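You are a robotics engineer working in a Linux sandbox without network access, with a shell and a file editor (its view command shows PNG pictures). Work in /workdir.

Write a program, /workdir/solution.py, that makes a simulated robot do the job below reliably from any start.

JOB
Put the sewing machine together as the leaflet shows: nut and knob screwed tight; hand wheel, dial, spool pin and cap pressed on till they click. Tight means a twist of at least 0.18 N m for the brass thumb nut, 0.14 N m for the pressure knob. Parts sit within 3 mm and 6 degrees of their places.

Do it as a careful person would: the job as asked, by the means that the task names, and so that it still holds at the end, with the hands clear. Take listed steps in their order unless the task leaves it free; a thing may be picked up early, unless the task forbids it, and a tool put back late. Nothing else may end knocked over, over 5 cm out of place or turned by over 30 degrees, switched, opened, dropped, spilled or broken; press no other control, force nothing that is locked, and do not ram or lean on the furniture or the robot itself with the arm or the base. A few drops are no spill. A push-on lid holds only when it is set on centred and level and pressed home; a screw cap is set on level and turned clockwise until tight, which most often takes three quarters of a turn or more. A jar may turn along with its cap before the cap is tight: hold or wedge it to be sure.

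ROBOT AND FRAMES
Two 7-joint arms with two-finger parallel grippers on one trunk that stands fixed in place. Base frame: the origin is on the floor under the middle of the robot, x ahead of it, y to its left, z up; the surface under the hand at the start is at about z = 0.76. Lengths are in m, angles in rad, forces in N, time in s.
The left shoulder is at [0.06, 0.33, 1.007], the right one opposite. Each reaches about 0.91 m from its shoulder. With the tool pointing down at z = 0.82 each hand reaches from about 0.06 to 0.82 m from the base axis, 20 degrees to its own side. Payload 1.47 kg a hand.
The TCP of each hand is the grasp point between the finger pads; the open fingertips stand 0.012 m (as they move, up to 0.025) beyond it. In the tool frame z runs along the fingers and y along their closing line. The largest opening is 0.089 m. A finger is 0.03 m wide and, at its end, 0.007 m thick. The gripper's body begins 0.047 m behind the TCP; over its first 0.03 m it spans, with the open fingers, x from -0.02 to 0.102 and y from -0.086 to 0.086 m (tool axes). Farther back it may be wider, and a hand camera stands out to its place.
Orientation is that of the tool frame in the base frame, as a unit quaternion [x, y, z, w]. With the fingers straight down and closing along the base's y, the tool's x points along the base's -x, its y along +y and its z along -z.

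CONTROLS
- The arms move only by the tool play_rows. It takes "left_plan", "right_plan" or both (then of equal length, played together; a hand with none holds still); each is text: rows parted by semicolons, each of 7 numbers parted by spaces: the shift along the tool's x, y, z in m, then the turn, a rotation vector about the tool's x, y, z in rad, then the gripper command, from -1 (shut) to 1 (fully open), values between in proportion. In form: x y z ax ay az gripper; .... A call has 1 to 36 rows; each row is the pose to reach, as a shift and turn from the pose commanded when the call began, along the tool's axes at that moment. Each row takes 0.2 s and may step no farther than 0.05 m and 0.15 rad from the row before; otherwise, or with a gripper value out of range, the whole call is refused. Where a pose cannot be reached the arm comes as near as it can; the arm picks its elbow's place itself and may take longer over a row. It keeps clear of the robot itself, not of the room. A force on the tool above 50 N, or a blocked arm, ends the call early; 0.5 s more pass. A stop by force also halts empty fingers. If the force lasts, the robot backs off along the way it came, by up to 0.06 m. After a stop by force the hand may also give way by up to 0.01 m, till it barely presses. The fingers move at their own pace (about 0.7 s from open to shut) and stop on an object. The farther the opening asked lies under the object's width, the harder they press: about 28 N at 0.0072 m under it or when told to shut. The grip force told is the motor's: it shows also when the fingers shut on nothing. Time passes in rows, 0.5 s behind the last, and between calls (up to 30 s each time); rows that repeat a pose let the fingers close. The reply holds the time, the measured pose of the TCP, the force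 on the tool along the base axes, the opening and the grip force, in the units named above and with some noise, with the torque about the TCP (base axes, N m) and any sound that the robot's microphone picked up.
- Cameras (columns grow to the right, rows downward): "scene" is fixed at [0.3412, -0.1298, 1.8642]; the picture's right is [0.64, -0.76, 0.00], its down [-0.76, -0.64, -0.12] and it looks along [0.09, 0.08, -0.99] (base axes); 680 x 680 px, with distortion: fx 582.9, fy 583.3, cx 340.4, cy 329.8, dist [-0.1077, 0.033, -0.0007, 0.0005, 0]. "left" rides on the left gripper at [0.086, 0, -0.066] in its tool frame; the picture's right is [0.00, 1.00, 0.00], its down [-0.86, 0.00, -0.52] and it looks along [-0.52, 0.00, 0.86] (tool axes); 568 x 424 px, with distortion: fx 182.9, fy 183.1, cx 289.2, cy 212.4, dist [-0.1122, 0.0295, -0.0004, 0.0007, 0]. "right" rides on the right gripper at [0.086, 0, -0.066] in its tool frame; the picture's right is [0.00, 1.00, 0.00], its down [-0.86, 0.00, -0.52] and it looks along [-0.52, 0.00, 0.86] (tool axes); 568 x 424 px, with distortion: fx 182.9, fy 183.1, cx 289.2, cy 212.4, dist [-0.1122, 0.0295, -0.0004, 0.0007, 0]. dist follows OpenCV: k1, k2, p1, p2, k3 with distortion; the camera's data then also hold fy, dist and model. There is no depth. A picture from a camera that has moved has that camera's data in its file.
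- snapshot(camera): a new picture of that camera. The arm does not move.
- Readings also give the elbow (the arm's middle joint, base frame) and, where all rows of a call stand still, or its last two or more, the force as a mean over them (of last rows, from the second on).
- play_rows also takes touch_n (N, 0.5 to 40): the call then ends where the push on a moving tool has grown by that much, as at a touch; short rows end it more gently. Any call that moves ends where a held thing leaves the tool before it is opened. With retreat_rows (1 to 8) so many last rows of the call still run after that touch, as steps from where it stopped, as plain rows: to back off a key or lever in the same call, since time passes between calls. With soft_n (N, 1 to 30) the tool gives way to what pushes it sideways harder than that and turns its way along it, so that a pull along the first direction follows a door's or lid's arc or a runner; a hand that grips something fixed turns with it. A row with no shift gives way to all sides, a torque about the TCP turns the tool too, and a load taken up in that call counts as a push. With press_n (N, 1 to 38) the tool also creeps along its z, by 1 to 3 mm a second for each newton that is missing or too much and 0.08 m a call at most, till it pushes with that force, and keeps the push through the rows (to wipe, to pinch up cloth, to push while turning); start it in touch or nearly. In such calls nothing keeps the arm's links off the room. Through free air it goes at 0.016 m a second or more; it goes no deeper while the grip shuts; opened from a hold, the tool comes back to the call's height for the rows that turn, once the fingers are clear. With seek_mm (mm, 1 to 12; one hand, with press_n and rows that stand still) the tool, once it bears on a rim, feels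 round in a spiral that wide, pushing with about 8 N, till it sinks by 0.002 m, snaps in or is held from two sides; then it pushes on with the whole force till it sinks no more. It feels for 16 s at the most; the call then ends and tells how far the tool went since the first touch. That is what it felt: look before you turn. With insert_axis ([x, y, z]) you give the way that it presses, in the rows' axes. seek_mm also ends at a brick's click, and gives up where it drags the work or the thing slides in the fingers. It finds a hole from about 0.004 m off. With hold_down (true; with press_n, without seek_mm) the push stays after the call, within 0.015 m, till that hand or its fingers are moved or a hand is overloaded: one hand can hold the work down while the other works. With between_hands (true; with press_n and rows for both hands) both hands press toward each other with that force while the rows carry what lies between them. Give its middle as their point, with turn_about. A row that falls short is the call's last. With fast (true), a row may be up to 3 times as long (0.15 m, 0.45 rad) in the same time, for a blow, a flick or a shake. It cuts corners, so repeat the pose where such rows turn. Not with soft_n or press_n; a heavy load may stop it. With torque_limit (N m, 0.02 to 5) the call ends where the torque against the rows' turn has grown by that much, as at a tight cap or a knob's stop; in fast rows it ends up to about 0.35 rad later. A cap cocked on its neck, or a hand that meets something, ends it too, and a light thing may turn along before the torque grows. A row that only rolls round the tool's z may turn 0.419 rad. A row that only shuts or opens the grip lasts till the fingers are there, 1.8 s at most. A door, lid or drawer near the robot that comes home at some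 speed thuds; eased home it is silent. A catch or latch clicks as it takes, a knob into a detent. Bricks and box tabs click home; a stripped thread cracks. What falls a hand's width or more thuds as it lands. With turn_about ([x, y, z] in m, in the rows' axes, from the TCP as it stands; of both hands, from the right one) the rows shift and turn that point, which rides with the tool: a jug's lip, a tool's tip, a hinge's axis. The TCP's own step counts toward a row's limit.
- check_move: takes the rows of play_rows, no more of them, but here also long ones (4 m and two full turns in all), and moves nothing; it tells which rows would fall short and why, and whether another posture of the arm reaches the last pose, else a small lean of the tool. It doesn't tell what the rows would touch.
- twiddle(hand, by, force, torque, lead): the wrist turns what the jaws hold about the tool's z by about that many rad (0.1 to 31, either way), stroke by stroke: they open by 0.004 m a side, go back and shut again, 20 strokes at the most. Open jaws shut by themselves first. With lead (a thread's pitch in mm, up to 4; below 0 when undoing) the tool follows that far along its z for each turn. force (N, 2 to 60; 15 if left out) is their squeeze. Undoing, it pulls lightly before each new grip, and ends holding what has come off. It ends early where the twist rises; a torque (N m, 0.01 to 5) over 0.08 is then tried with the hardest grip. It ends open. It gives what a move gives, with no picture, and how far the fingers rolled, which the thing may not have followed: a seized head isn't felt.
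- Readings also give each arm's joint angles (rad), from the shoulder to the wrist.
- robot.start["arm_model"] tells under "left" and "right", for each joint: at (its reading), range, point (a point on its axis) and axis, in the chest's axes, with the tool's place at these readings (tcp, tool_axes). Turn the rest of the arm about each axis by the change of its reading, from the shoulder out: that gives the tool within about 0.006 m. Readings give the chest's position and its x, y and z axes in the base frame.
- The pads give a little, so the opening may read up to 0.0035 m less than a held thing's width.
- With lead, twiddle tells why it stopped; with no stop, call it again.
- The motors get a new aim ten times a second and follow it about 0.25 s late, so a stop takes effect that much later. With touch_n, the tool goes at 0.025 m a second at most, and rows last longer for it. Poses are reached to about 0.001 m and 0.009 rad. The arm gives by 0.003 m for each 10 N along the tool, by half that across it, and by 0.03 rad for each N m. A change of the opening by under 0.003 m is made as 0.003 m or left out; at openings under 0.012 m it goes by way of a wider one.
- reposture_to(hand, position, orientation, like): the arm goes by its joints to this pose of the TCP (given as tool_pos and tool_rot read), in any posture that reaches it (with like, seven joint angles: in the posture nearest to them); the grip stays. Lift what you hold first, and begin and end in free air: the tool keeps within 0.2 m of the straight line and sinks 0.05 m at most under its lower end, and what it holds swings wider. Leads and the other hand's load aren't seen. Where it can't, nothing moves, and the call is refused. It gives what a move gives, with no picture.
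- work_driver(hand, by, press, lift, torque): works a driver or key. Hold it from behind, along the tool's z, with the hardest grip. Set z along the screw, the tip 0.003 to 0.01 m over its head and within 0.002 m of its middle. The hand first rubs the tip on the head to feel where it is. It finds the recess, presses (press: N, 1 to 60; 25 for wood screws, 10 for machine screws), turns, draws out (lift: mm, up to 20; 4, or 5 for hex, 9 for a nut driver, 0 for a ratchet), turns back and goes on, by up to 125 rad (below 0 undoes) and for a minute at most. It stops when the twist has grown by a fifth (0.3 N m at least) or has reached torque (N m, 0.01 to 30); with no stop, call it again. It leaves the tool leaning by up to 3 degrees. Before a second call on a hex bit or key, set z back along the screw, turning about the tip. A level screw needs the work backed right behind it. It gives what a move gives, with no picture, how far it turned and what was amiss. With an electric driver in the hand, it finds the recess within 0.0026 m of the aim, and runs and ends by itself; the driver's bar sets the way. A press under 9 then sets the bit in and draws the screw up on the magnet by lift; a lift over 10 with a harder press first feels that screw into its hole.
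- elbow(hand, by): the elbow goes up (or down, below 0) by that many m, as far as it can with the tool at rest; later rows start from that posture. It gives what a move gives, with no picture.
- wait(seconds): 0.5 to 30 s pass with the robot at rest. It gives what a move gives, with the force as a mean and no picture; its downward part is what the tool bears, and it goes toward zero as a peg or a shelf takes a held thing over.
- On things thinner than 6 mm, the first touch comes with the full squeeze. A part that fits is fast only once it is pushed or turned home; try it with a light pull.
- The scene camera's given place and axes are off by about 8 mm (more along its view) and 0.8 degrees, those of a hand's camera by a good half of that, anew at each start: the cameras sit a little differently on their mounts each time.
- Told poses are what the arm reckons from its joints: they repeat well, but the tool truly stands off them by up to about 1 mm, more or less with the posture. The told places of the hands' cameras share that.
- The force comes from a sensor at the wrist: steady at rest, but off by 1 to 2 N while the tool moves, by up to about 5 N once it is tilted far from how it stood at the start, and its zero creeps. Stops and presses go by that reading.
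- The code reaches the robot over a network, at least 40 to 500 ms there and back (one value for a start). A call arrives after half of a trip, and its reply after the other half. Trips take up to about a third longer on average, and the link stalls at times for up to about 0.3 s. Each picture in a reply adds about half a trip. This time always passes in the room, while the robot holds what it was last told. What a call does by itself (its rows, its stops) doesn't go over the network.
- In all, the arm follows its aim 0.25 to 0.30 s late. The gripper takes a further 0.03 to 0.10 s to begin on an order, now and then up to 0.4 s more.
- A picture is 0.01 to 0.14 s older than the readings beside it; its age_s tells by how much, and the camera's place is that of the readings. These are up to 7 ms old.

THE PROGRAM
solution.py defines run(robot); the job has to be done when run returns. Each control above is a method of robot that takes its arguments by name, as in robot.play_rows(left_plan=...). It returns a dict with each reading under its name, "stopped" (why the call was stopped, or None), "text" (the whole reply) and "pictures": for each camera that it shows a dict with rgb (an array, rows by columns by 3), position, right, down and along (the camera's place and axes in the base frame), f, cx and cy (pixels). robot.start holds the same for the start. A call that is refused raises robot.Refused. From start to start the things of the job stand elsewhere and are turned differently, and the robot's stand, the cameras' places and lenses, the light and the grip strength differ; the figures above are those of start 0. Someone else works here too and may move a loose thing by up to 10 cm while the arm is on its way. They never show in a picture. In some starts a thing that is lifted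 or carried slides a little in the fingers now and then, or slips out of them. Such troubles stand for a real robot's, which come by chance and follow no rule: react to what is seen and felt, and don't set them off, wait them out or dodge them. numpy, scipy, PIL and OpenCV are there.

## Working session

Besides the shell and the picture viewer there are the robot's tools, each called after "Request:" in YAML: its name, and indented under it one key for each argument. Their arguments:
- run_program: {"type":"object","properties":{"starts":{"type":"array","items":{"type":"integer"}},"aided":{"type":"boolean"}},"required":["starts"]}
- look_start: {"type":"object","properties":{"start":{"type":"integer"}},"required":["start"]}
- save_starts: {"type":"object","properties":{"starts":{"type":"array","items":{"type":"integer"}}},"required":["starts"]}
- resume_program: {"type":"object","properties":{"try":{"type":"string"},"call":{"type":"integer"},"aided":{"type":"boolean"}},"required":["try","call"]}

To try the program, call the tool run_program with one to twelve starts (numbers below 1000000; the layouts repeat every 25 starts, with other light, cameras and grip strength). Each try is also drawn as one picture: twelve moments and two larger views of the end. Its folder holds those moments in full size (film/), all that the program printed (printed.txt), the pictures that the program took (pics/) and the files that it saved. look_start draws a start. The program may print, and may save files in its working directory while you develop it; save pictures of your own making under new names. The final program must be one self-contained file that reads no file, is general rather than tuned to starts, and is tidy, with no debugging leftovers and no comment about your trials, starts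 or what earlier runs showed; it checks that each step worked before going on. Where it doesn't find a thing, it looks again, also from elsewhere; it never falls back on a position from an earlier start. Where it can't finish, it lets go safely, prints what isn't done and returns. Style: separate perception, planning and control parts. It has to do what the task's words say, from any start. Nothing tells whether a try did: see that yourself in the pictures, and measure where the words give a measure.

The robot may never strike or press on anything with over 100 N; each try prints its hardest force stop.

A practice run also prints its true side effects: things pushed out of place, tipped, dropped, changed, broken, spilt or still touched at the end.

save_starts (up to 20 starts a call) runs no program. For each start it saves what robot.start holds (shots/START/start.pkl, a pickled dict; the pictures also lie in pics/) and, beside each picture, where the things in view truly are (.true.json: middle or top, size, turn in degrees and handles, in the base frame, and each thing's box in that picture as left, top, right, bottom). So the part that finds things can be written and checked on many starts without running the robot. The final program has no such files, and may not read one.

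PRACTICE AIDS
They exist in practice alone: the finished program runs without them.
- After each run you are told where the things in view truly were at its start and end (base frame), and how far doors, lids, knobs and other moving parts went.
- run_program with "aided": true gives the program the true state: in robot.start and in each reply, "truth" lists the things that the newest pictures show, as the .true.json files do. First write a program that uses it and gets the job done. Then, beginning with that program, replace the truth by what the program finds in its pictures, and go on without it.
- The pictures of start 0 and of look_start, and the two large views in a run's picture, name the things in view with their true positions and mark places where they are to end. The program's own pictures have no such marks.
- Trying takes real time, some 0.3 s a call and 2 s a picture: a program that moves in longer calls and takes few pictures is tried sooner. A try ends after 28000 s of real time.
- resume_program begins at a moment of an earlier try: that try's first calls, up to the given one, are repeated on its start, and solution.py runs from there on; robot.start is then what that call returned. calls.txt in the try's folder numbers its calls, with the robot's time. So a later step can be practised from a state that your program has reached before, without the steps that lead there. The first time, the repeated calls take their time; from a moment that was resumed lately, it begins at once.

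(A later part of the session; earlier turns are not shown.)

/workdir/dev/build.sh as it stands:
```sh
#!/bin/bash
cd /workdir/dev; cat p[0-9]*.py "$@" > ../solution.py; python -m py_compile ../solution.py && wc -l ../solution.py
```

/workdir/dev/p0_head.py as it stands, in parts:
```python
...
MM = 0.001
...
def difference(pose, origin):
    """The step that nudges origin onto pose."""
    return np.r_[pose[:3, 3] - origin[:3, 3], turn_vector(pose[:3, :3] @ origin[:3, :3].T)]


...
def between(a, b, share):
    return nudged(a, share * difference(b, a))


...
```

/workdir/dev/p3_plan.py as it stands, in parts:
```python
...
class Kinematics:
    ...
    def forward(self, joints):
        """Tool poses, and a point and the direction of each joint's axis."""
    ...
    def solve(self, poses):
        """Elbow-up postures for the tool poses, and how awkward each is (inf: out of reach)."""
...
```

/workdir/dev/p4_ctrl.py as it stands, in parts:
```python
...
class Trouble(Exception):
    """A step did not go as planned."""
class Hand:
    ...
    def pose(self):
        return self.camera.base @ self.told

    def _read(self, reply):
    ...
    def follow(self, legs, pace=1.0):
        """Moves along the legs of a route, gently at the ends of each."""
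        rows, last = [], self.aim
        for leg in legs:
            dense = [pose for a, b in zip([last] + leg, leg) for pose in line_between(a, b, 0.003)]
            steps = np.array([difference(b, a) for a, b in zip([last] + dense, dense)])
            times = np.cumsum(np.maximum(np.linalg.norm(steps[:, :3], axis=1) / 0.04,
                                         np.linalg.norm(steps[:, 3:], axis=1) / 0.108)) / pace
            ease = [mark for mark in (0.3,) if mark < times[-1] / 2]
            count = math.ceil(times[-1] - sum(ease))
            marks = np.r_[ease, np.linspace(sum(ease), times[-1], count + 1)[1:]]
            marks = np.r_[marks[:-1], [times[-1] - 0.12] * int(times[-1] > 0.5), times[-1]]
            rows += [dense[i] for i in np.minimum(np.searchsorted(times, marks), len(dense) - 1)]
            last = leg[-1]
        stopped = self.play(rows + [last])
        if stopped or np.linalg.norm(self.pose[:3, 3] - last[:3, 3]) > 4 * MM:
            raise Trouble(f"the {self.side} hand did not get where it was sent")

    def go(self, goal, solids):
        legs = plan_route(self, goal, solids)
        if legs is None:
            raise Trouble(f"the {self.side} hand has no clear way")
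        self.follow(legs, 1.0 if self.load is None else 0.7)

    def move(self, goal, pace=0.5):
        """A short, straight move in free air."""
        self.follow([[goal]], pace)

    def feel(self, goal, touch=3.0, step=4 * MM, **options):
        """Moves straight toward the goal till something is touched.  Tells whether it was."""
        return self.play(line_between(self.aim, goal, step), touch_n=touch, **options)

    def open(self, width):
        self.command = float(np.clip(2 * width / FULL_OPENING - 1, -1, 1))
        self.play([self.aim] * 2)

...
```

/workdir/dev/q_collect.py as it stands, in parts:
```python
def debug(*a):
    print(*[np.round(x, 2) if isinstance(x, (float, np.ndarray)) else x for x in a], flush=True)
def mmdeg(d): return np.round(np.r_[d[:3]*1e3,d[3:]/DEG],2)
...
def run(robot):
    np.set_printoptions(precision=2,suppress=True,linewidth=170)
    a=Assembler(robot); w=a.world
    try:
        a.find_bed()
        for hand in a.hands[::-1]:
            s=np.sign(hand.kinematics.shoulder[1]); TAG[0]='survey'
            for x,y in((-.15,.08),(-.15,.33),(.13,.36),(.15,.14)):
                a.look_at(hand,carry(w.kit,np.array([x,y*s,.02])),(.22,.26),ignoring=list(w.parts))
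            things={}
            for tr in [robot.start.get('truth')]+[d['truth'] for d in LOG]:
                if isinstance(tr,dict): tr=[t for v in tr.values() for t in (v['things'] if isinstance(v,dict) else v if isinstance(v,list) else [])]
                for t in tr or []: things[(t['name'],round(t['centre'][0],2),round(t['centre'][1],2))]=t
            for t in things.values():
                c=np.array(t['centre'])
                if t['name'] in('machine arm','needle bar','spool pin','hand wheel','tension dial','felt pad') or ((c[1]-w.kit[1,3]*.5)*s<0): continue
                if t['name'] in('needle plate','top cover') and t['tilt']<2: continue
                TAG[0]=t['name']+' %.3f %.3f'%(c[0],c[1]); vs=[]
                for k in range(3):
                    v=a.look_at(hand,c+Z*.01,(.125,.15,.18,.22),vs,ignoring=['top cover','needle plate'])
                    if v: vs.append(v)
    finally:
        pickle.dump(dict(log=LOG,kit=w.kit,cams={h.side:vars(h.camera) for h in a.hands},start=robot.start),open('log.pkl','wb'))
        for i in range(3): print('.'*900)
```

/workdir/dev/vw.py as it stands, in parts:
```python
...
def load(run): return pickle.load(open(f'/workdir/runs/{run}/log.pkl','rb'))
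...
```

Request:
run_program:
  starts: [14]
  aided: true

```text
start 14: the program ran to its end; ended at 322 s after 136 calls; force stops 0; side effects: none; picture: runs/008_start14/film.png
truly, at the start (base frame, m): feed dog middle [0.635, 0.46, 0.77], turned -178.0 degrees; bobbin case middle [0.704, 0.504, 0.765], turned -158.0 degrees; pink bobbin middle [0.378, 0.281, 0.771], turned 159.0 degrees; pink bobbin middle [0.374, 0.415, 0.766], turned 10.0 degrees; needle plate middle [0.753, 0.365, 0.774], turned 21.0 degrees; machine arm middle [0.689, 0.099, 0.834], turned -90.0 degrees; top cover middle [0.434, 0.048, 0.79], turned -78.0 degrees; needle bar middle [0.665, 0.38, 0.836], turned -90.0 degrees; felt pad middle [0.43, -0.1, 0.779], turned -90.0 degrees; pink cotton reel middle [0.526, -0.27, 0.772], turned -176.0 degrees; brass thumb nut middle [0.548, -0.084, 0.776], turned 152.0 degrees; pressure knob middle [0.547, 0.313, 0.777], turned 77.0 degrees; hand wheel middle [0.666, -0.118, 0.805], turned -180.0 degrees; tension dial middle [0.425, 0.3, 0.783], turned -90.0 degrees; spool pin middle [0.665, -0.185, 0.805], turned -90.0 degrees; spool cap middle [0.376, -0.096, 0.771], turned -90.0 degrees
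truly, at the end (base frame, m): feed dog middle [0.635, 0.46, 0.77], turned -178.0 degrees; bobbin case middle [0.704, 0.504, 0.765], turned -158.0 degrees; pink bobbin middle [0.378, 0.281, 0.771], turned 159.0 degrees; pink bobbin middle [0.374, 0.415, 0.766], turned 10.0 degrees; needle plate middle [0.753, 0.365, 0.774], turned 21.0 degrees; machine arm middle [0.689, 0.099, 0.834], turned -90.0 degrees; top cover middle [0.434, 0.048, 0.79], turned -78.0 degrees; needle bar middle [0.665, 0.38, 0.836], turned -90.0 degrees; felt pad middle [0.43, -0.1, 0.779], turned -90.0 degrees; pink cotton reel middle [0.526, -0.27, 0.772], turned -176.0 degrees; brass thumb nut middle [0.548, -0.084, 0.776], turned 152.0 degrees; pressure knob middle [0.547, 0.313, 0.777], turned 77.0 degrees; hand wheel middle [0.666, -0.118, 0.805], turned -180.0 degrees; tension dial middle [0.425, 0.3, 0.783], turned -90.0 degrees; spool pin middle [0.665, -0.185, 0.805], turned -90.0 degrees; spool cap middle [0.376, -0.096, 0.771], turned -90.0 degrees
.........................................................................................................................................................................................................................................................................................................................................................................................................................................................................................................................................................................................................................................................................................................................
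....................................................................................................................................................................................................................................................................................................................................................................................................................................................................................................................................................................................................................................................................................................................................................................................................................................................................................................................................
....................................................................................................................................................................................................................................................................................................................................................................................................................................................................................................................................................................................................................................................................................................................................................................................................................................................................................................................................
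```

```bash
cd /workdir; grep -v '^\.\.\.' runs/008_start14/printed.txt | cut -c1-200; python - <<'E'
import pickle
d=pickle.load(open('/workdir/runs/008_start14/log.pkl','rb')); print(str(d['log'][3]['truth'])[:600])
E
```

```text
  pic 0 cal left land [-0.39  0.31 -0.06  0.11 -0.18 -0.18] q [ 1.3  0.2 -1.   1.9  0.2  1.1 -1.7] t 18.5 4
  pic 1 cal left land [-0.77  0.15 -0.15  0.11  0.04 -0.03] q [ 1.   0.4 -0.8  1.9  0.4  1.  -2.6] t 21.7 5
  pic 2 cal left land [-0.09 -0.35 -0.47 -0.02 -0.03 -0.14] q [ 1.   0.7 -1.   1.8  0.6  1.  -1.5] t 27.3 5
  pic 3 cal left land [-0.01  0.27 -0.29 -0.03  0.13  0.02] q [ 1.2  0.8 -1.1  1.6  0.6  1.4 -0.6] t 30.9 5
  pic 4 cal left land [-0.08 -0.14  0.47  0.2   0.05 -0.11] q [ 1.4  0.7 -1.4  2.1  1.   1.4  0.6] t 36.4 5
  pic 5 cal left land [-0.68  0.35  0.07  0.05 -0.01  0.04] q [ 1.8  0.9 -1.6  2.3  1.4  1.1  1.6] t 40.9 6
cal0 left [554.3   97.97 768.26] [-0.36  4.11 -2.08 -0.02  0.11  0.67]
cal1 left [554.31  97.98 768.33  -0.05   0.02  -0.16] [-0.34  4.11 -2.12 -0.03  0.1   0.66] 0.81 0.97 [149.36 142.18 120.85]
  pic 6 cal right land [-0.96  1.26  1.6   0.06 -0.06 -0.16] q [ 0.4  0.5  0.4  1.4 -0.2  1.3  0.9] t 65.3 9
  pic 7 cal right land [-1.07  1.51  1.26  0.28  0.26  0.11] q [ 0.7  0.7  0.2  1.4 -0.1  1.1  2.2] t 69.2 9
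  pic 8 cal right land [-0.79  1.65  1.58  0.31  0.26  0.  ] q [ 0.8  0.8  0.3  1.3 -0.6  1.   1.4] t 73.1 9
  pic 9 cal right land [-0.58  1.68  1.4   0.18  0.01  0.23] q [ 0.4  0.9  0.5  1.1 -0.4  1.2  0.4] t 76.1 9
  pic 10 cal right land [ 0.13  0.07  0.15  0.01 -0.09  0.04] q [ 0.5  0.8  0.6  1.2 -0.7  1.4 -0.7] t 80.3 10
  pic 11 cal right land [ 0.29  0.06  0.02  0.17 -0.1  -0.02] q [ 0.1  0.8  0.9  1.6 -1.   0.9 -2. ] t 84.5 10
cal0 right [554.95 101.01 769.57] [ 5.35  2.09  0.26  0.12 -0.03 -0.18]
cal1 right [555.03 100.94 769.02   0.05  -0.05   0.01] [ 5.43  1.72  0.65  0.09 -0.06 -0.15] 0.77 0.99 [167.57 157.09 133.1 ]
  pic 12 survey right land [-0.07 -1.13 -0.99  0.2  -0.14  0.03] q [-0.3  0.3  1.1  2.  -0.3  1.1 -1.7] t 100.1 13
  pic 13 survey right land [ 0.87 -1.09 -1.69  0.2  -0.18  0.38] q [-0.5 -0.4  0.7  2.5  0.3  1.  -1.6] t 104.1 13
  pic 14 survey right land [ 0.93 -0.58 -1.09  0.24 -0.28  0.21] q [-0.4  0.5  0.6  1.6 -0.3  1.2 -1.3] t 107.0 13
  pic 15 survey right land [ 0.05 -0.45 -0.6   0.44 -0.11  0.11] q [ 0.1  0.7  0.5  1.3 -0.3  1.3 -0.6] t 109.8 13
  pic 16 top cover 0.434 0.048 right land [ 0.29 -0.93 -0.72  0.04 -0.16  0.24] q [ 0.   0.4  0.7  1.9 -0.4  0.9 -1. ] t 114.2 14
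  pic 17 top cover 0.434 0.048 right land [-0.27 -0.33 -0.93  0.21 -0.21  0.29] q [-0.2  0.4  0.9  2.1 -0.4  0.8 -1.8] t 117.6 14
  pic 18 top cover 0.434 0.048 right land [ 0.07 -0.66 -1.26  0.01 -0.22  0.07] q [ 0.3  0.6  0.4  1.7 -0.1  1.2  0.4] t 125.1 14
  pic 19 pink cotton reel 0.526 -0.270 right land [ 0.97 -0.6  -0.88 -0.01 -0.1   0.19] q [ 0.1  0.2  0.1  2.3 -0.   0.7  1. ] t 129.9 14
  pic 20 pink cotton reel 0.526 -0.270 right land [ 1.16 -0.41 -1.1   0.25 -0.07  0.32] q [0.1 0.1 0.1 2.4 0.4 0.4 2.1] t 134.6 15
  pic 21 pink cotton reel 0.526 -0.270 right land [ 0.89 -1.18 -1.77  0.28 -0.3   0.07] q [ 0.   0.2  0.2  2.2 -0.3  1.  -0.7] t 144.1 15
  pic 22 brass thumb nut 0.548 -0.084 right land [ 1.04 -0.27 -0.83  0.26 -0.18  0.16] q [ 0.1  0.4  0.4  2.  -0.2  0.8 -0.7] t 146.4 15
  pic 23 brass thumb nut 0.548 -0.084 right land [ 0.71 -0.08 -0.14  0.2  -0.24  0.03] q [-0.   0.3  0.5  2.1 -0.7  0.6 -1.8] t 151.3 16
  pic 24 brass thumb nut 0.548 -0.084 right land [ 0.57 -0.97 -1.11  0.22 -0.22  0.24] q [0.2 0.4 0.2 1.9 0.2 1.1 0.7] t 160.4 16
  pic 25 spool cap 0.376 -0.096 right land [ 0.29 -0.83 -1.03  0.08 -0.37  0.12] q [ 0.4 -0.   0.3  2.5  0.   0.7  1.1] t 162.8 16
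  pic 26 spool cap 0.376 -0.096 right land [ 0.44 -1.23 -1.11  0.44 -0.12  0.17] q [ 0.4 -0.2  0.3  2.7  0.6  0.5  1.7] t 166.5 16
  pic 27 spool cap 0.376 -0.096 right land [ 1.23 -0.83 -1.12  0.12 -0.22 -0.04] q [ 0.5 -0.1  0.2  2.5 -0.3  0.9 -0.6] t 175.5 17
  pic 28 survey left land [-0.56  0.96 -1.47  0.1  -0.02 -0.04] q [ 2.1  1.  -2.   2.4  0.9  1.4 -0.3] t 188.1 17
  pic 29 survey left land [-0.41  0.42 -1.48 -0.05 -0.5  -0.  ] q [ 1.7  0.9 -2.1  2.5  0.8  1.3 -0.5] t 191.4 17
  pic 30 survey left land [0.12 0.07 0.02 0.08 0.01 0.06] q [ 0.5  0.9 -1.1  1.3  0.7  1.4 -0.6] t 195.1 17
  pic 31 survey left land [-0.05 -0.43  0.15  0.09 -0.34 -0.07] q [ 0.8  0.8 -1.   1.3  0.7  1.3 -1. ] t 198.3 18
  pic 32 feed dog 0.635 0.460 left land [ 0.52  0.4  -0.48 -0.17 -0.15 -0.13] q [ 0.7  0.8 -1.1  1.8  0.8  1.1 -0.8] t 202.5 18
  pic 33 feed dog 0.635 0.460 left land [ 0.68  0.09 -0.2   0.15 -0.09  0.02] q [ 0.5  0.6 -0.8  1.9  0.4  0.5 -2.8] t 209.9 18
  pic 34 feed dog 0.635 0.460 left land [ 0.09  0.35 -0.71  0.01 -0.15 -0.  ] q [ 0.5  0.9 -1.1  1.6  1.   1.5  0.3] t 220.0 18
  pic 35 bobbin case 0.704 0.504 left land [ 1.   -0.39 -0.28  0.14 -0.26 -0.18] q [ 0.4  0.9 -1.   1.6  0.8  1.1 -1.2] t 225.1 19
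  pic 36 bobbin case 0.704 0.504 left land [ 0.64 -0.25 -0.08 -0.01 -0.38 -0.  ] q [ 0.4  1.  -1.   1.4  0.5  1.1 -1.7] t 228.5 19
  pic 37 bobbin case 0.704 0.504 left land [ 0.46 -0.26 -0.15  0.14 -0.1  -0.21] q [ 0.3  1.  -1.1  1.3  1.1  1.5  0.8] t 236.6 19
  pic 38 pink bobbin 0.378 0.281 left land [-0.23  0.81 -1.38 -0.05 -0.28 -0.05] q [ 2.   1.  -1.7  2.6  1.1  1.2  1.1] t 241.1 19
  pic 39 pink bobbin 0.378 0.281 left land [-0.04  0.15 -1.04  0.07 -0.24 -0.06] q [ 2.4  0.6 -2.   2.7  0.3  0.9 -1.2] t 248.8 20
  pic 40 pink bobbin 0.378 0.281 left land [ 0.54  0.54 -1.4  -0.16 -0.43 -0.16] q [ 2.8  0.4 -2.6  2.9  0.2  0.3 -2.8] t 254.0 20
  pic 41 pink bobbin 0.374 0.415 left land [ 0.38  0.78 -1.54  0.13 -0.36 -0.39] q [ 1.7  0.3 -2.   2.5  0.2  1.  -0.4] t 262.1 20
  pic 42 pink bobbin 0.374 0.415 left land [ 0.73  0.57 -1.61  0.15 -0.21 -0.41] q [ 1.7  0.6 -2.   2.7  1.   1.1  0.8] t 268.5 20
  pic 43 pink bobbin 0.374 0.415 left land [ 0.14  0.56 -1.73  0.1  -0.15 -0.21] q [ 2.1  0.5 -2.2  2.8  0.1  0.7 -1.5] t 277.4 21
  pic 44 needle plate 0.753 0.365 left land [ 0.11 -0.31 -0.08  0.14  0.05 -0.3 ] q [ 0.6  1.1 -1.   1.2  0.9  1.3  1.2] t 286.2 21
  pic 45 needle plate 0.753 0.365 left land [ 0.09 -0.27  0.29  0.16  0.01  0.12] q [ 0.6  1.  -0.9  1.1  0.8  1.3  0.5] t 289.8 21
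  pic 46 needle plate 0.753 0.365 left land [ 0.28 -0.25 -0.54  0.02 -0.38 -0.14] q [ 0.4  1.  -0.9  1.2  0.7  1.2 -0.1] t 293.9 22
  pic 47 pressure knob 0.547 0.313 left land [ 0.1   0.37 -0.9   0.12 -0.2  -0.2 ] q [ 1.3  0.5 -1.3  2.2  0.7  0.9  0.4] t 298.4 22
  pic 48 pressure knob 0.547 0.313 left land [ 0.51  0.26 -0.83  0.07 -0.36 -0.23] q [ 1.1  0.4 -1.   2.2  0.   0.9 -1.1] t 304.7 22
  pic 49 pressure knob 0.547 0.313 left land [ 0.11  0.3  -0.9   0.08 -0.16 -0.27] q [ 0.8  0.2 -0.9  2.4 -0.2  0.4 -2.2] t 309.2 23
  pic 50 machine bed 0.555 0.100 left land [-0.58 -0.09 -0.19  0.28 -0.47 -0.07] q [ 1.   0.3 -0.7  1.8  0.2  1.  -1.8] t 312.2 23
  pic 51 machine bed 0.555 0.100 left land [-0.09  0.37 -0.49  0.06 -0.14 -0.19] q [ 1.1  0.4 -0.9  1.9  0.4  1.  -0.7] t 316.0 23
  pic 52 machine bed 0.555 0.100 left land [-0.71  0.02 -0.6  -0.22 -0.08 -0.22] q [ 1.4  0.5 -1.2  2.   0.8  1.2  1. ] t 322.1 23
[{'name': 'feed dog', 'centre': [0.635, 0.46, 0.77], 'size': [0.028, 0.02, 0.015], 'yaw': -178.0, 'tilt': 90, 'foot_top_z': [0.76, 0.78]}, {'name': 'bobbin case', 'centre': [0.704, 0.504, 0.765], 'size': [0.032, 0.032, 0.009], 'yaw': -158.0, 'tilt': 1, 'foot_top_z': [0.76, 0.769]}, {'name': 'pink bobbin', 'centre': [0.378, 0.281, 0.771], 'size': [0.02, 0.019, 0.012], 'yaw': 159.0, 'tilt': 38, 'foot_top_z': [0.758, 0.783]}, {'name': 'pink bobbin', 'centre': [0.374, 0.415, 0.766], 'size': [0.02, 0.019, 0.012], 'yaw': 10.0, 'tilt': 0, 'foot_top_z': [0.76, 0.772]}, {'name': 'needle plate', 'centre
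```

```bash
cd /workdir/dev; python - <<'E'
s=open('p4_ctrl.py').read()
s=s.replace('''        if stopped or np.linalg.norm(self.pose[:3, 3] - last[:3, 3]) > 4 * MM:
            raise Trouble(f"the {self.side} hand did not get where it was sent")
''','''        if stopped or np.linalg.norm(self.pose[:3, 3] - last[:3, 3]) > 4 * MM:
            raise Trouble(f"the {self.side} hand did not get where it was sent")
        if len(rows) > 1:
            self.aim = between(self.aim, self.pose, 0.8 if len(rows) > 6 else 0.4)
''')
s=s.replace('''        self.follow(legs, 1.0 if self.load is None else 0.7)
''','''        self.follow(legs, 1.0 if self.load is None else 0.7)
        self.raise_elbow()

    def raise_elbow(self):
        """The elbow sags as the tool is turned; this brings it back up."""
        natural = self.kinematics.solve(self.pose[None])[0][0]
        best, now = self.kinematics.forward(np.array([natural, self.joints]))[1][:, 3]
        if np.linalg.norm(best - now) > 0.1 and best[2] > now[2] + 0.01:
            self._read(self.robot.elbow(hand=self.side, by=float(best[2] - now[2])))
            debug("elbow", best[2] - now[2], self.joints, mmdeg(difference(self.pose, self.aim)), self.reply["stopped"], self.reply["t"])
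            self.aim = self.pose
''')
open('p4_ctrl.py','w').write(s)
s=open('q_collect.py').read()
s=s.replace("in('machine arm',","in('machine bed','machine arm',")
open('q_collect.py','w').write(s)
E
./build.sh q_collect.py
```

```text
1563 ../solution.py
```

Request:
run_program:
  starts: [26,27]
  aided: true

```text
start 26: the program ran to its end; ended at 262 s after 121 calls; force stops 0; side effects: none; picture: runs/009_start26/film.png
truly, at the start (base frame, m): feed dog middle [0.433, 0.292, 0.777], turned -78.0 degrees; bobbin case middle [0.268, 0.33, 0.764], turned -172.0 degrees; pink bobbin middle [0.522, 0.475, 0.766], turned -83.0 degrees; pink bobbin middle [0.274, 0.229, 0.77], turned -95.0 degrees; needle plate middle [0.666, 0.36, 0.773], turned 78.0 degrees; machine arm middle [0.588, 0.099, 0.834], turned -90.0 degrees; top cover middle [0.33, 0.102, 0.79], turned -90.0 degrees; needle bar middle [0.565, 0.38, 0.836], turned -90.0 degrees; felt pad middle [0.33, -0.1, 0.779], turned -90.0 degrees; pink cotton reel middle [0.345, -0.222, 0.789], turned 140.0 degrees; brass thumb nut middle [0.39, -0.099, 0.776], turned -173.0 degrees; pressure knob middle [0.609, 0.454, 0.773], turned 23.0 degrees; hand wheel middle [0.566, -0.117, 0.805], turned -180.0 degrees; tension dial middle [0.325, 0.3, 0.783], turned -90.0 degrees; spool pin middle [0.565, -0.185, 0.805], turned -90.0 degrees; spool cap middle [0.333, -0.038, 0.775], turned -25.0 degrees
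truly, at the end (base frame, m): feed dog middle [0.433, 0.292, 0.777], turned -78.0 degrees; bobbin case middle [0.268, 0.33, 0.764], turned -172.0 degrees; pink bobbin middle [0.522, 0.475, 0.766], turned -83.0 degrees; pink bobbin middle [0.274, 0.229, 0.77], turned -95.0 degrees; needle plate middle [0.666, 0.36, 0.773], turned 78.0 degrees; machine arm middle [0.589, 0.099, 0.834], turned -90.0 degrees; top cover middle [0.33, 0.102, 0.79], turned -90.0 degrees; needle bar middle [0.565, 0.38, 0.836], turned -90.0 degrees; felt pad middle [0.33, -0.1, 0.779], turned -90.0 degrees; pink cotton reel middle [0.345, -0.222, 0.789], turned 140.0 degrees; brass thumb nut middle [0.39, -0.099, 0.776], turned -173.0 degrees; pressure knob middle [0.609, 0.454, 0.773], turned 23.0 degrees; hand wheel middle [0.566, -0.117, 0.805], turned -180.0 degrees; tension dial middle [0.325, 0.3, 0.783], turned -90.0 degrees; spool pin middle [0.565, -0.185, 0.805], turned -90.0 degrees; spool cap middle [0.333, -0.038, 0.775], turned -25.0 degrees
.........................................................................................................................................................................................................................................................................................................................................................................................................................................................................................................................................................................................................................................................................................................................
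....................................................................................................................................................................................................................................................................................................................................................................................................................................................................................................................................................................................................................................................................................................................................................................................................................................................................................................................................
....................................................................................................................................................................................................................................................................................................................................................................................................................................................................................................................................................................................................................................................................................................................................................................................................................................................................................................................................

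start 27: the program ran to its end; ended at 310 s after 126 calls; force stops 0; side effects: none; picture: runs/009_start27/film.png
truly, at the start (base frame, m): feed dog middle [0.819, 0.285, 0.768], turned 115.0 degrees; bobbin case middle [0.543, 0.066, 0.773], turned 170.0 degrees; pink bobbin middle [0.81, 0.229, 0.766], turned 70.0 degrees; pink bobbin middle [0.437, 0.175, 0.775], turned 47.0 degrees; needle plate middle [0.705, 0.095, 0.785], turned -90.0 degrees; machine arm middle [0.738, -0.101, 0.834], turned -90.0 degrees; top cover middle [0.427, -0.066, 0.781], turned -85.0 degrees; needle bar middle [0.715, 0.18, 0.836], turned -90.0 degrees; felt pad middle [0.48, -0.3, 0.779], turned -90.0 degrees; pink cotton reel middle [0.727, -0.432, 0.789], turned 151.0 degrees; brass thumb nut middle [0.429, -0.294, 0.772], turned -49.0 degrees; pressure knob middle [0.485, 0.153, 0.777], turned -116.0 degrees; hand wheel middle [0.716, -0.318, 0.805], turned -180.0 degrees; tension dial middle [0.475, 0.1, 0.783], turned -90.0 degrees; spool pin middle [0.715, -0.385, 0.805], turned -90.0 degrees; spool cap middle [0.486, -0.178, 0.775], turned -24.0 degrees
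truly, at the end (base frame, m): feed dog middle [0.819, 0.285, 0.768], turned 115.0 degrees; bobbin case middle [0.543, 0.066, 0.773], turned 170.0 degrees; pink bobbin middle [0.81, 0.229, 0.766], turned 70.0 degrees; pink bobbin middle [0.437, 0.175, 0.775], turned 47.0 degrees; needle plate middle [0.705, 0.095, 0.785], turned -90.0 degrees; machine arm middle [0.738, -0.101, 0.834], turned -90.0 degrees; top cover middle [0.427, -0.066, 0.781], turned -85.0 degrees; needle bar middle [0.715, 0.18, 0.836], turned -90.0 degrees; felt pad middle [0.48, -0.3, 0.779], turned -90.0 degrees; pink cotton reel middle [0.727, -0.432, 0.789], turned 151.0 degrees; brass thumb nut middle [0.429, -0.294, 0.772], turned -49.0 degrees; pressure knob middle [0.485, 0.153, 0.777], turned -116.0 degrees; hand wheel middle [0.716, -0.318, 0.805], turned -180.0 degrees; tension dial middle [0.475, 0.1, 0.783], turned -90.0 degrees; spool pin middle [0.715, -0.385, 0.805], turned -90.0 degrees; spool cap middle [0.486, -0.178, 0.775], turned -24.0 degrees
.........................................................................................................................................................................................................................................................................................................................................................................................................................................................................................................................................................................................................................................................................................................................
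....................................................................................................................................................................................................................................................................................................................................................................................................................................................................................................................................................................................................................................................................................................................................................................................................................................................................................................................................
....................................................................................................................................................................................................................................................................................................................................................................................................................................................................................................................................................................................................................................................................................................................................................................................................................................................................................................................................
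```

```bash
cd /workdir; ls runs; grep -v '^\.\.\.' runs/*_start27/printed.txt | cut -c1-170 | head -60; grep -v '^\.\.\.\|pic\|elbow' runs/*_start26/printed.txt
```

```text
003_start3
004_start3
005_start3
006_start3
007_start3
008_start14
009_start26
009_start27
  pic 0 cal left land [ 0.12 -0.06  0.03  0.08  0.05  0.06] q [ 0.7  0.5 -0.2  1.4  0.1  1.3 -1.9] t 18.8 5
  pic 1 cal left land [ 0.71  0.41 -0.17  0.04 -0.15  0.13] q [ 0.6  0.7 -0.1  1.3  0.1  1.2 -2.1] t 21.8 5
  pic 2 cal left land [ 0.12 -0.36  0.17  0.13  0.05  0.01] q [ 0.7  0.7 -0.3  1.3  0.2  1.2 -1.1] t 26.1 6
  pic 3 cal left land [0.17 0.1  0.37 0.04 0.09 0.03] q [ 0.9  0.7 -0.6  1.5  0.4  1.1 -0.1] t 30.4 6
  pic 4 cal left land [ 0.32  0.03 -0.06 -0.04  0.06 -0.1 ] q [ 1.   0.6 -0.7  1.7  0.7  1.2  0.9] t 34.7 6
elbow 0.02 [ 1.06  0.49 -0.43  1.83  0.57  0.66  2.21] [ 0.33  0.18  0.38  0.08 -0.15  0.1 ] None 41.3
  pic 5 cal left land [ 0.09  0.   -0.27  0.06  0.16  0.07] q [ 1.1  0.5 -0.4  1.8  0.6  0.7  2.2] t 41.3 6
cal0 left [ 604.22 -100.41  768.38] [-1.34 -5.08  5.93 -0.42  0.33 -0.26]
cal1 left [ 604.13 -100.39  769.04    0.01    0.09    0.06] [-1.27 -4.78  5.44 -0.44  0.29 -0.2 ] 0.85 0.98 [116.67 123.2  121.09]
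elbow 0.02 [ 0.07 -0.65 -0.22  2.1  -0.13  1.67  1.44] [ 0.24 -0.42 -0.27  0.06  0.06 -0.13] None 60.9
  pic 6 cal right land [ 0.05 -0.47  0.21  0.08  0.01  0.01] q [ 0.3  0.3  0.2  1.7 -0.1  1.2  0.9] t 64.9 9
  pic 7 cal right land [ 0.06 -0.17  0.34 -0.02  0.1   0.15] q [ 0.5  0.6  0.   1.5 -0.   1.1  2.1] t 69.1 9
  pic 8 cal right land [-0.06 -0.39  0.06  0.07  0.07  0.01] q [ 0.5  0.7  0.2  1.3 -0.2  1.1  1.1] t 73.3 9
  pic 9 cal right land [ 0.12  0.22 -0.16  0.06  0.02  0.04] q [ 0.4  0.8  0.4  1.3 -0.3  1.5  0. ] t 77.7 10
  pic 10 cal right land [ 0.25  0.35  0.07 -0.02  0.01  0.13] q [-0.1  0.4  0.6  2.  -0.3  0.9 -0.9] t 81.5 10
  pic 11 cal right land [0.09 0.22 0.1  0.14 0.09 0.13] q [-0.2  0.4  0.7  2.  -0.7  0.6 -2.1] t 86.2 10
cal0 right [604.85 -99.58 769.38] [ 1.1   0.49 -0.69 -0.13 -0.74 -0.03]
cal1 right [604.87 -99.56 768.97   0.09   0.08  -0.01] [ 1.08  0.2  -0.38 -0.15 -0.73 -0.04] 0.82 0.99 [91.83 94.25 90.52]
  pic 12 survey right land [-0.2  -0.16 -0.05 -0.02  0.02  0.03] q [-0.2 -0.1  0.5  2.3  0.1  1.  -0.9] t 104.3 13
  pic 13 survey right land [-0.11  0.21  0.6   0.03  0.02  0.13] q [-0.5 -0.2  0.2  2.4  0.1  1.  -0.7] t 107.7 13
  pic 14 survey right land [-0.11  0.09 -0.25 -0.06  0.13  0.09] q [-0.4  0.6  0.3  1.4 -0.2  1.2 -0.9] t 110.9 13
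  pic 15 survey right land [-0.17 -0.03 -0.11  0.03  0.03  0.01] q [-0.2  0.6  0.4  1.3 -0.2  1.2 -0.9] t 114.0 13
  pic 16 top cover 0.427 -0.066 right land [-0.5  -0.18  0.18  0.09  0.09  0.09] q [-0.1  0.2  0.7  2.2 -0.2  0.8 -1.7] t 119.9 14
  pic 17 top cover 0.427 -0.066 right land [ 0.07 -0.    0.15  0.06  0.04  0.06] q [ 0.1  0.2  0.5  2.1 -0.1  1.1  0.2] t 126.7 14
  pic 18 top cover 0.427 -0.066 right land [ 0.03  0.03 -0.03  0.01  0.1   0.1 ] q [0.2 0.  0.4 2.4 0.5 0.7 1.4] t 131.7 14
  pic 19 pink cotton reel 0.727 -0.432 right land [-0.36 -0.17 -0.13  0.04  0.15  0.12] q [-0.2  0.7  0.1  1.4 -0.1  1.1  1.1] t 137.9 15
  pic 20 pink cotton reel 0.727 -0.432 right land [0.11 0.09 0.46 0.07 0.05 0.07] q [-0.4  0.6  0.3  1.6 -0.2  1.   0. ] t 142.8 15
  pic 21 pink cotton reel 0.727 -0.432 right land [-0.13 -0.16 -0.31  0.03  0.08  0.02] q [-0.6  0.8  0.6  1.4 -0.8  0.9 -2.1] t 150.2 15
  pic 22 brass thumb nut 0.429 -0.294 right land [-0.13  0.5   0.12 -0.04  0.07  0.06] q [-1.   0.   1.   2.4 -0.1  0.7 -2.3] t 154.7 15
  pic 23 brass thumb nut 0.429 -0.294 right land [-0.12 -0.43 -0.01  0.02  0.14  0.08] q [-0.9 -0.   0.9  2.4  0.   1.1 -0. ] t 162.2 16
  pic 24 brass thumb nut 0.429 -0.294 right land [-0.15 -0.    0.16  0.03  0.01  0.11] q [-0.9 -0.4  1.   2.7  0.8  0.9  1. ] t 167.9 16
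  pic 25 spool cap 0.486 -0.178 right land [ 0.11  0.24 -0.03  0.05  0.11  0.1 ] q [-0.8  0.   1.1  2.4 -0.   0.7 -0.1] t 174.7 16
  pic 26 spool cap 0.486 -0.178 right land [ 0.14  0.06  0.08 -0.06  0.1  -0.03] q [-0.7  0.3  1.1  2.3 -0.7  0.9 -1. ] t 179.8 17
  pic 27 spool cap 0.486 -0.178 right land [ 0.25  0.26 -0.42  0.01  0.1   0.07] q [-1.2  0.2  1.4  2.4 -0.8  0.5 -1.9] t 183.8 17
elbow 0.04 [-0.75 -0.65  0.28  2.09  0.17  1.68  1.06] [ 0.22 -0.07  0.11 -0.    0.    0.03] None 197.4
  pic 28 survey left land [ 0.8   0.25  0.24 -0.03  0.02  0.13] q [ 0.5  0.1  0.2  2.1 -0.   1.   1.1] t 201.3 17
  pic 29 survey left land [ 0.25 -0.35  0.13  0.08  0.13  0.05] q [ 0.3 -0.1  0.   2.3 -0.   1.   1.1] t 204.3 17
  pic 30 survey left land [-0.16  0.16 -0.18  0.08  0.02  0.11] q [ 0.2  0.5 -0.1  1.4  0.1  1.2  0.8] t 207.5 18
  pic 31 survey left land [-0.02  0.42  0.25  0.08  0.15  0.11] q [ 0.5  0.6  0.   1.4 -0.2  0.8  0.6] t 211.3 18
  pic 32 feed dog 0.819 0.285 left land [-0.03 -0.09  0.01  0.03  0.07  0.11] q [-0.   0.9  0.1  1.1 -0.1  1.2 -0.3] t 215.7 18
  pic 33 feed dog 0.819 0.285 left land [ 0.34  0.16 -0.22  0.07  0.07 -0.  ] q [ 0.2  0.8 -0.3  1.3  0.5  0.9  2.1] t 223.9 18
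  pic 34 feed dog 0.819 0.285 left land [-0.53 -0.12  0.21 -0.05  0.08  0.04] q [ 0.   1.   0.1  1.  -0.4  1.3 -1.3] t 236.0 19
  pic 35 bobbin case 0.543 0.066 left land [-0.21  0.21 -0.29 -0.05  0.02  0.08] q [ 0.   0.5  0.4  1.8 -0.3  0.9 -1.7] t 241.3 19
  pic 36 bobbin case 0.543 0.066 left land [ 0.04 -0.2   0.31  0.    0.09  0.04] q [ 0.3  0.5  0.1  1.6 -0.   1.3  0.1] t 248.5 19
  pic 37 bobbin case 0.543 0.066 left land [ 0.41 -0.19 -0.61  0.04  0.04  0.02] q [0.4 0.3 0.  2.  0.4 0.8 1.3] t 253.8 20
  pic 38 pink bobbin 0.810 0.229 left land [-0.07  0.05  0.45  0.01  0.03 -0.04] q [ 0.   0.9  0.1  1.  -0.1  1.2 -0.7] t 262.2 20
  pic 39 pink bobbin 0.810 0.229 left land [ 0.2   0.17 -0.23  0.11  0.06  0.03] q [ 0.1  1.  -0.2  1.   0.5  1.1  1.8] t 270.7 21
  pic 40 pink bobbin 0.810 0.229 left land [0.01 0.17 0.02 0.11 0.11 0.02] q [ 0.4  1.  -0.4  1.   0.5  0.9  2.7] t 275.6 21
  pic 41 pink bobbin 0.437 0.175 left land [ 0.06 -0.18 -0.09  0.01  0.04  0.08] q [ 0.8  0.1 -0.3  2.3  0.1  0.7  2. ] t 281.5 22
  pic 42 pink bobbin 0.437 0.175 left land [ 0.26  0.3  -0.15  0.07  0.07  0.06] q [ 0.8 -0.1 -0.3  2.6  0.4  0.4  2.1] t 284.5 22
  pic 43 pink bobbin 0.437 0.175 left land [-0.03 -0.28  0.03  0.1   0.02  0.07] q [ 0.7  0.1 -0.2  2.3 -0.1  1.1 -0.3] t 292.5 22
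  pic 44 pressure knob 0.485 0.153 left land [-0.2  -0.09  0.24  0.11  0.1   0.06] q [ 0.7  0.  -0.3  2.4  0.   0.7  0. ] t 295.6 22
  pic 45 pressure knob 0.485 0.153 left land [-0.03  0.11  0.1   0.05  0.02  0.04] q [ 0.6  0.1 -0.3  2.3  0.5  0.8  1.2] t 300.7 22
  pic 46 pressure knob 0.485 0.153 left land [-0.32  0.33  0.19  0.01 -0.02  0.12] q [ 0.6  0.  -0.2  2.4 -0.4  0.8 -1.2] t 309.7 23
cal0 left [454.57  98.85 768.06] [ 2.75 -5.35 -0.14 -0.19 -0.05 -0.13]
cal1 left [454.34  98.93 768.96  -0.07  -0.11  -0.09] [ 2.99 -5.08 -1.04 -0.24 -0.19  0.03] 0.84 0.95 [151.18 153.06 142.1 ]
cal0 right [456.44  99.11 769.5 ] [-0.52  1.18 -5.57  0.23  0.53 -0.25]
cal1 right [456.47  99.13 769.09  -0.13  -0.14  -0.1 ] [-0.46  0.9  -5.3   0.23  0.5  -0.22] 0.82 1.0 [152.   147.99 133.81]
```

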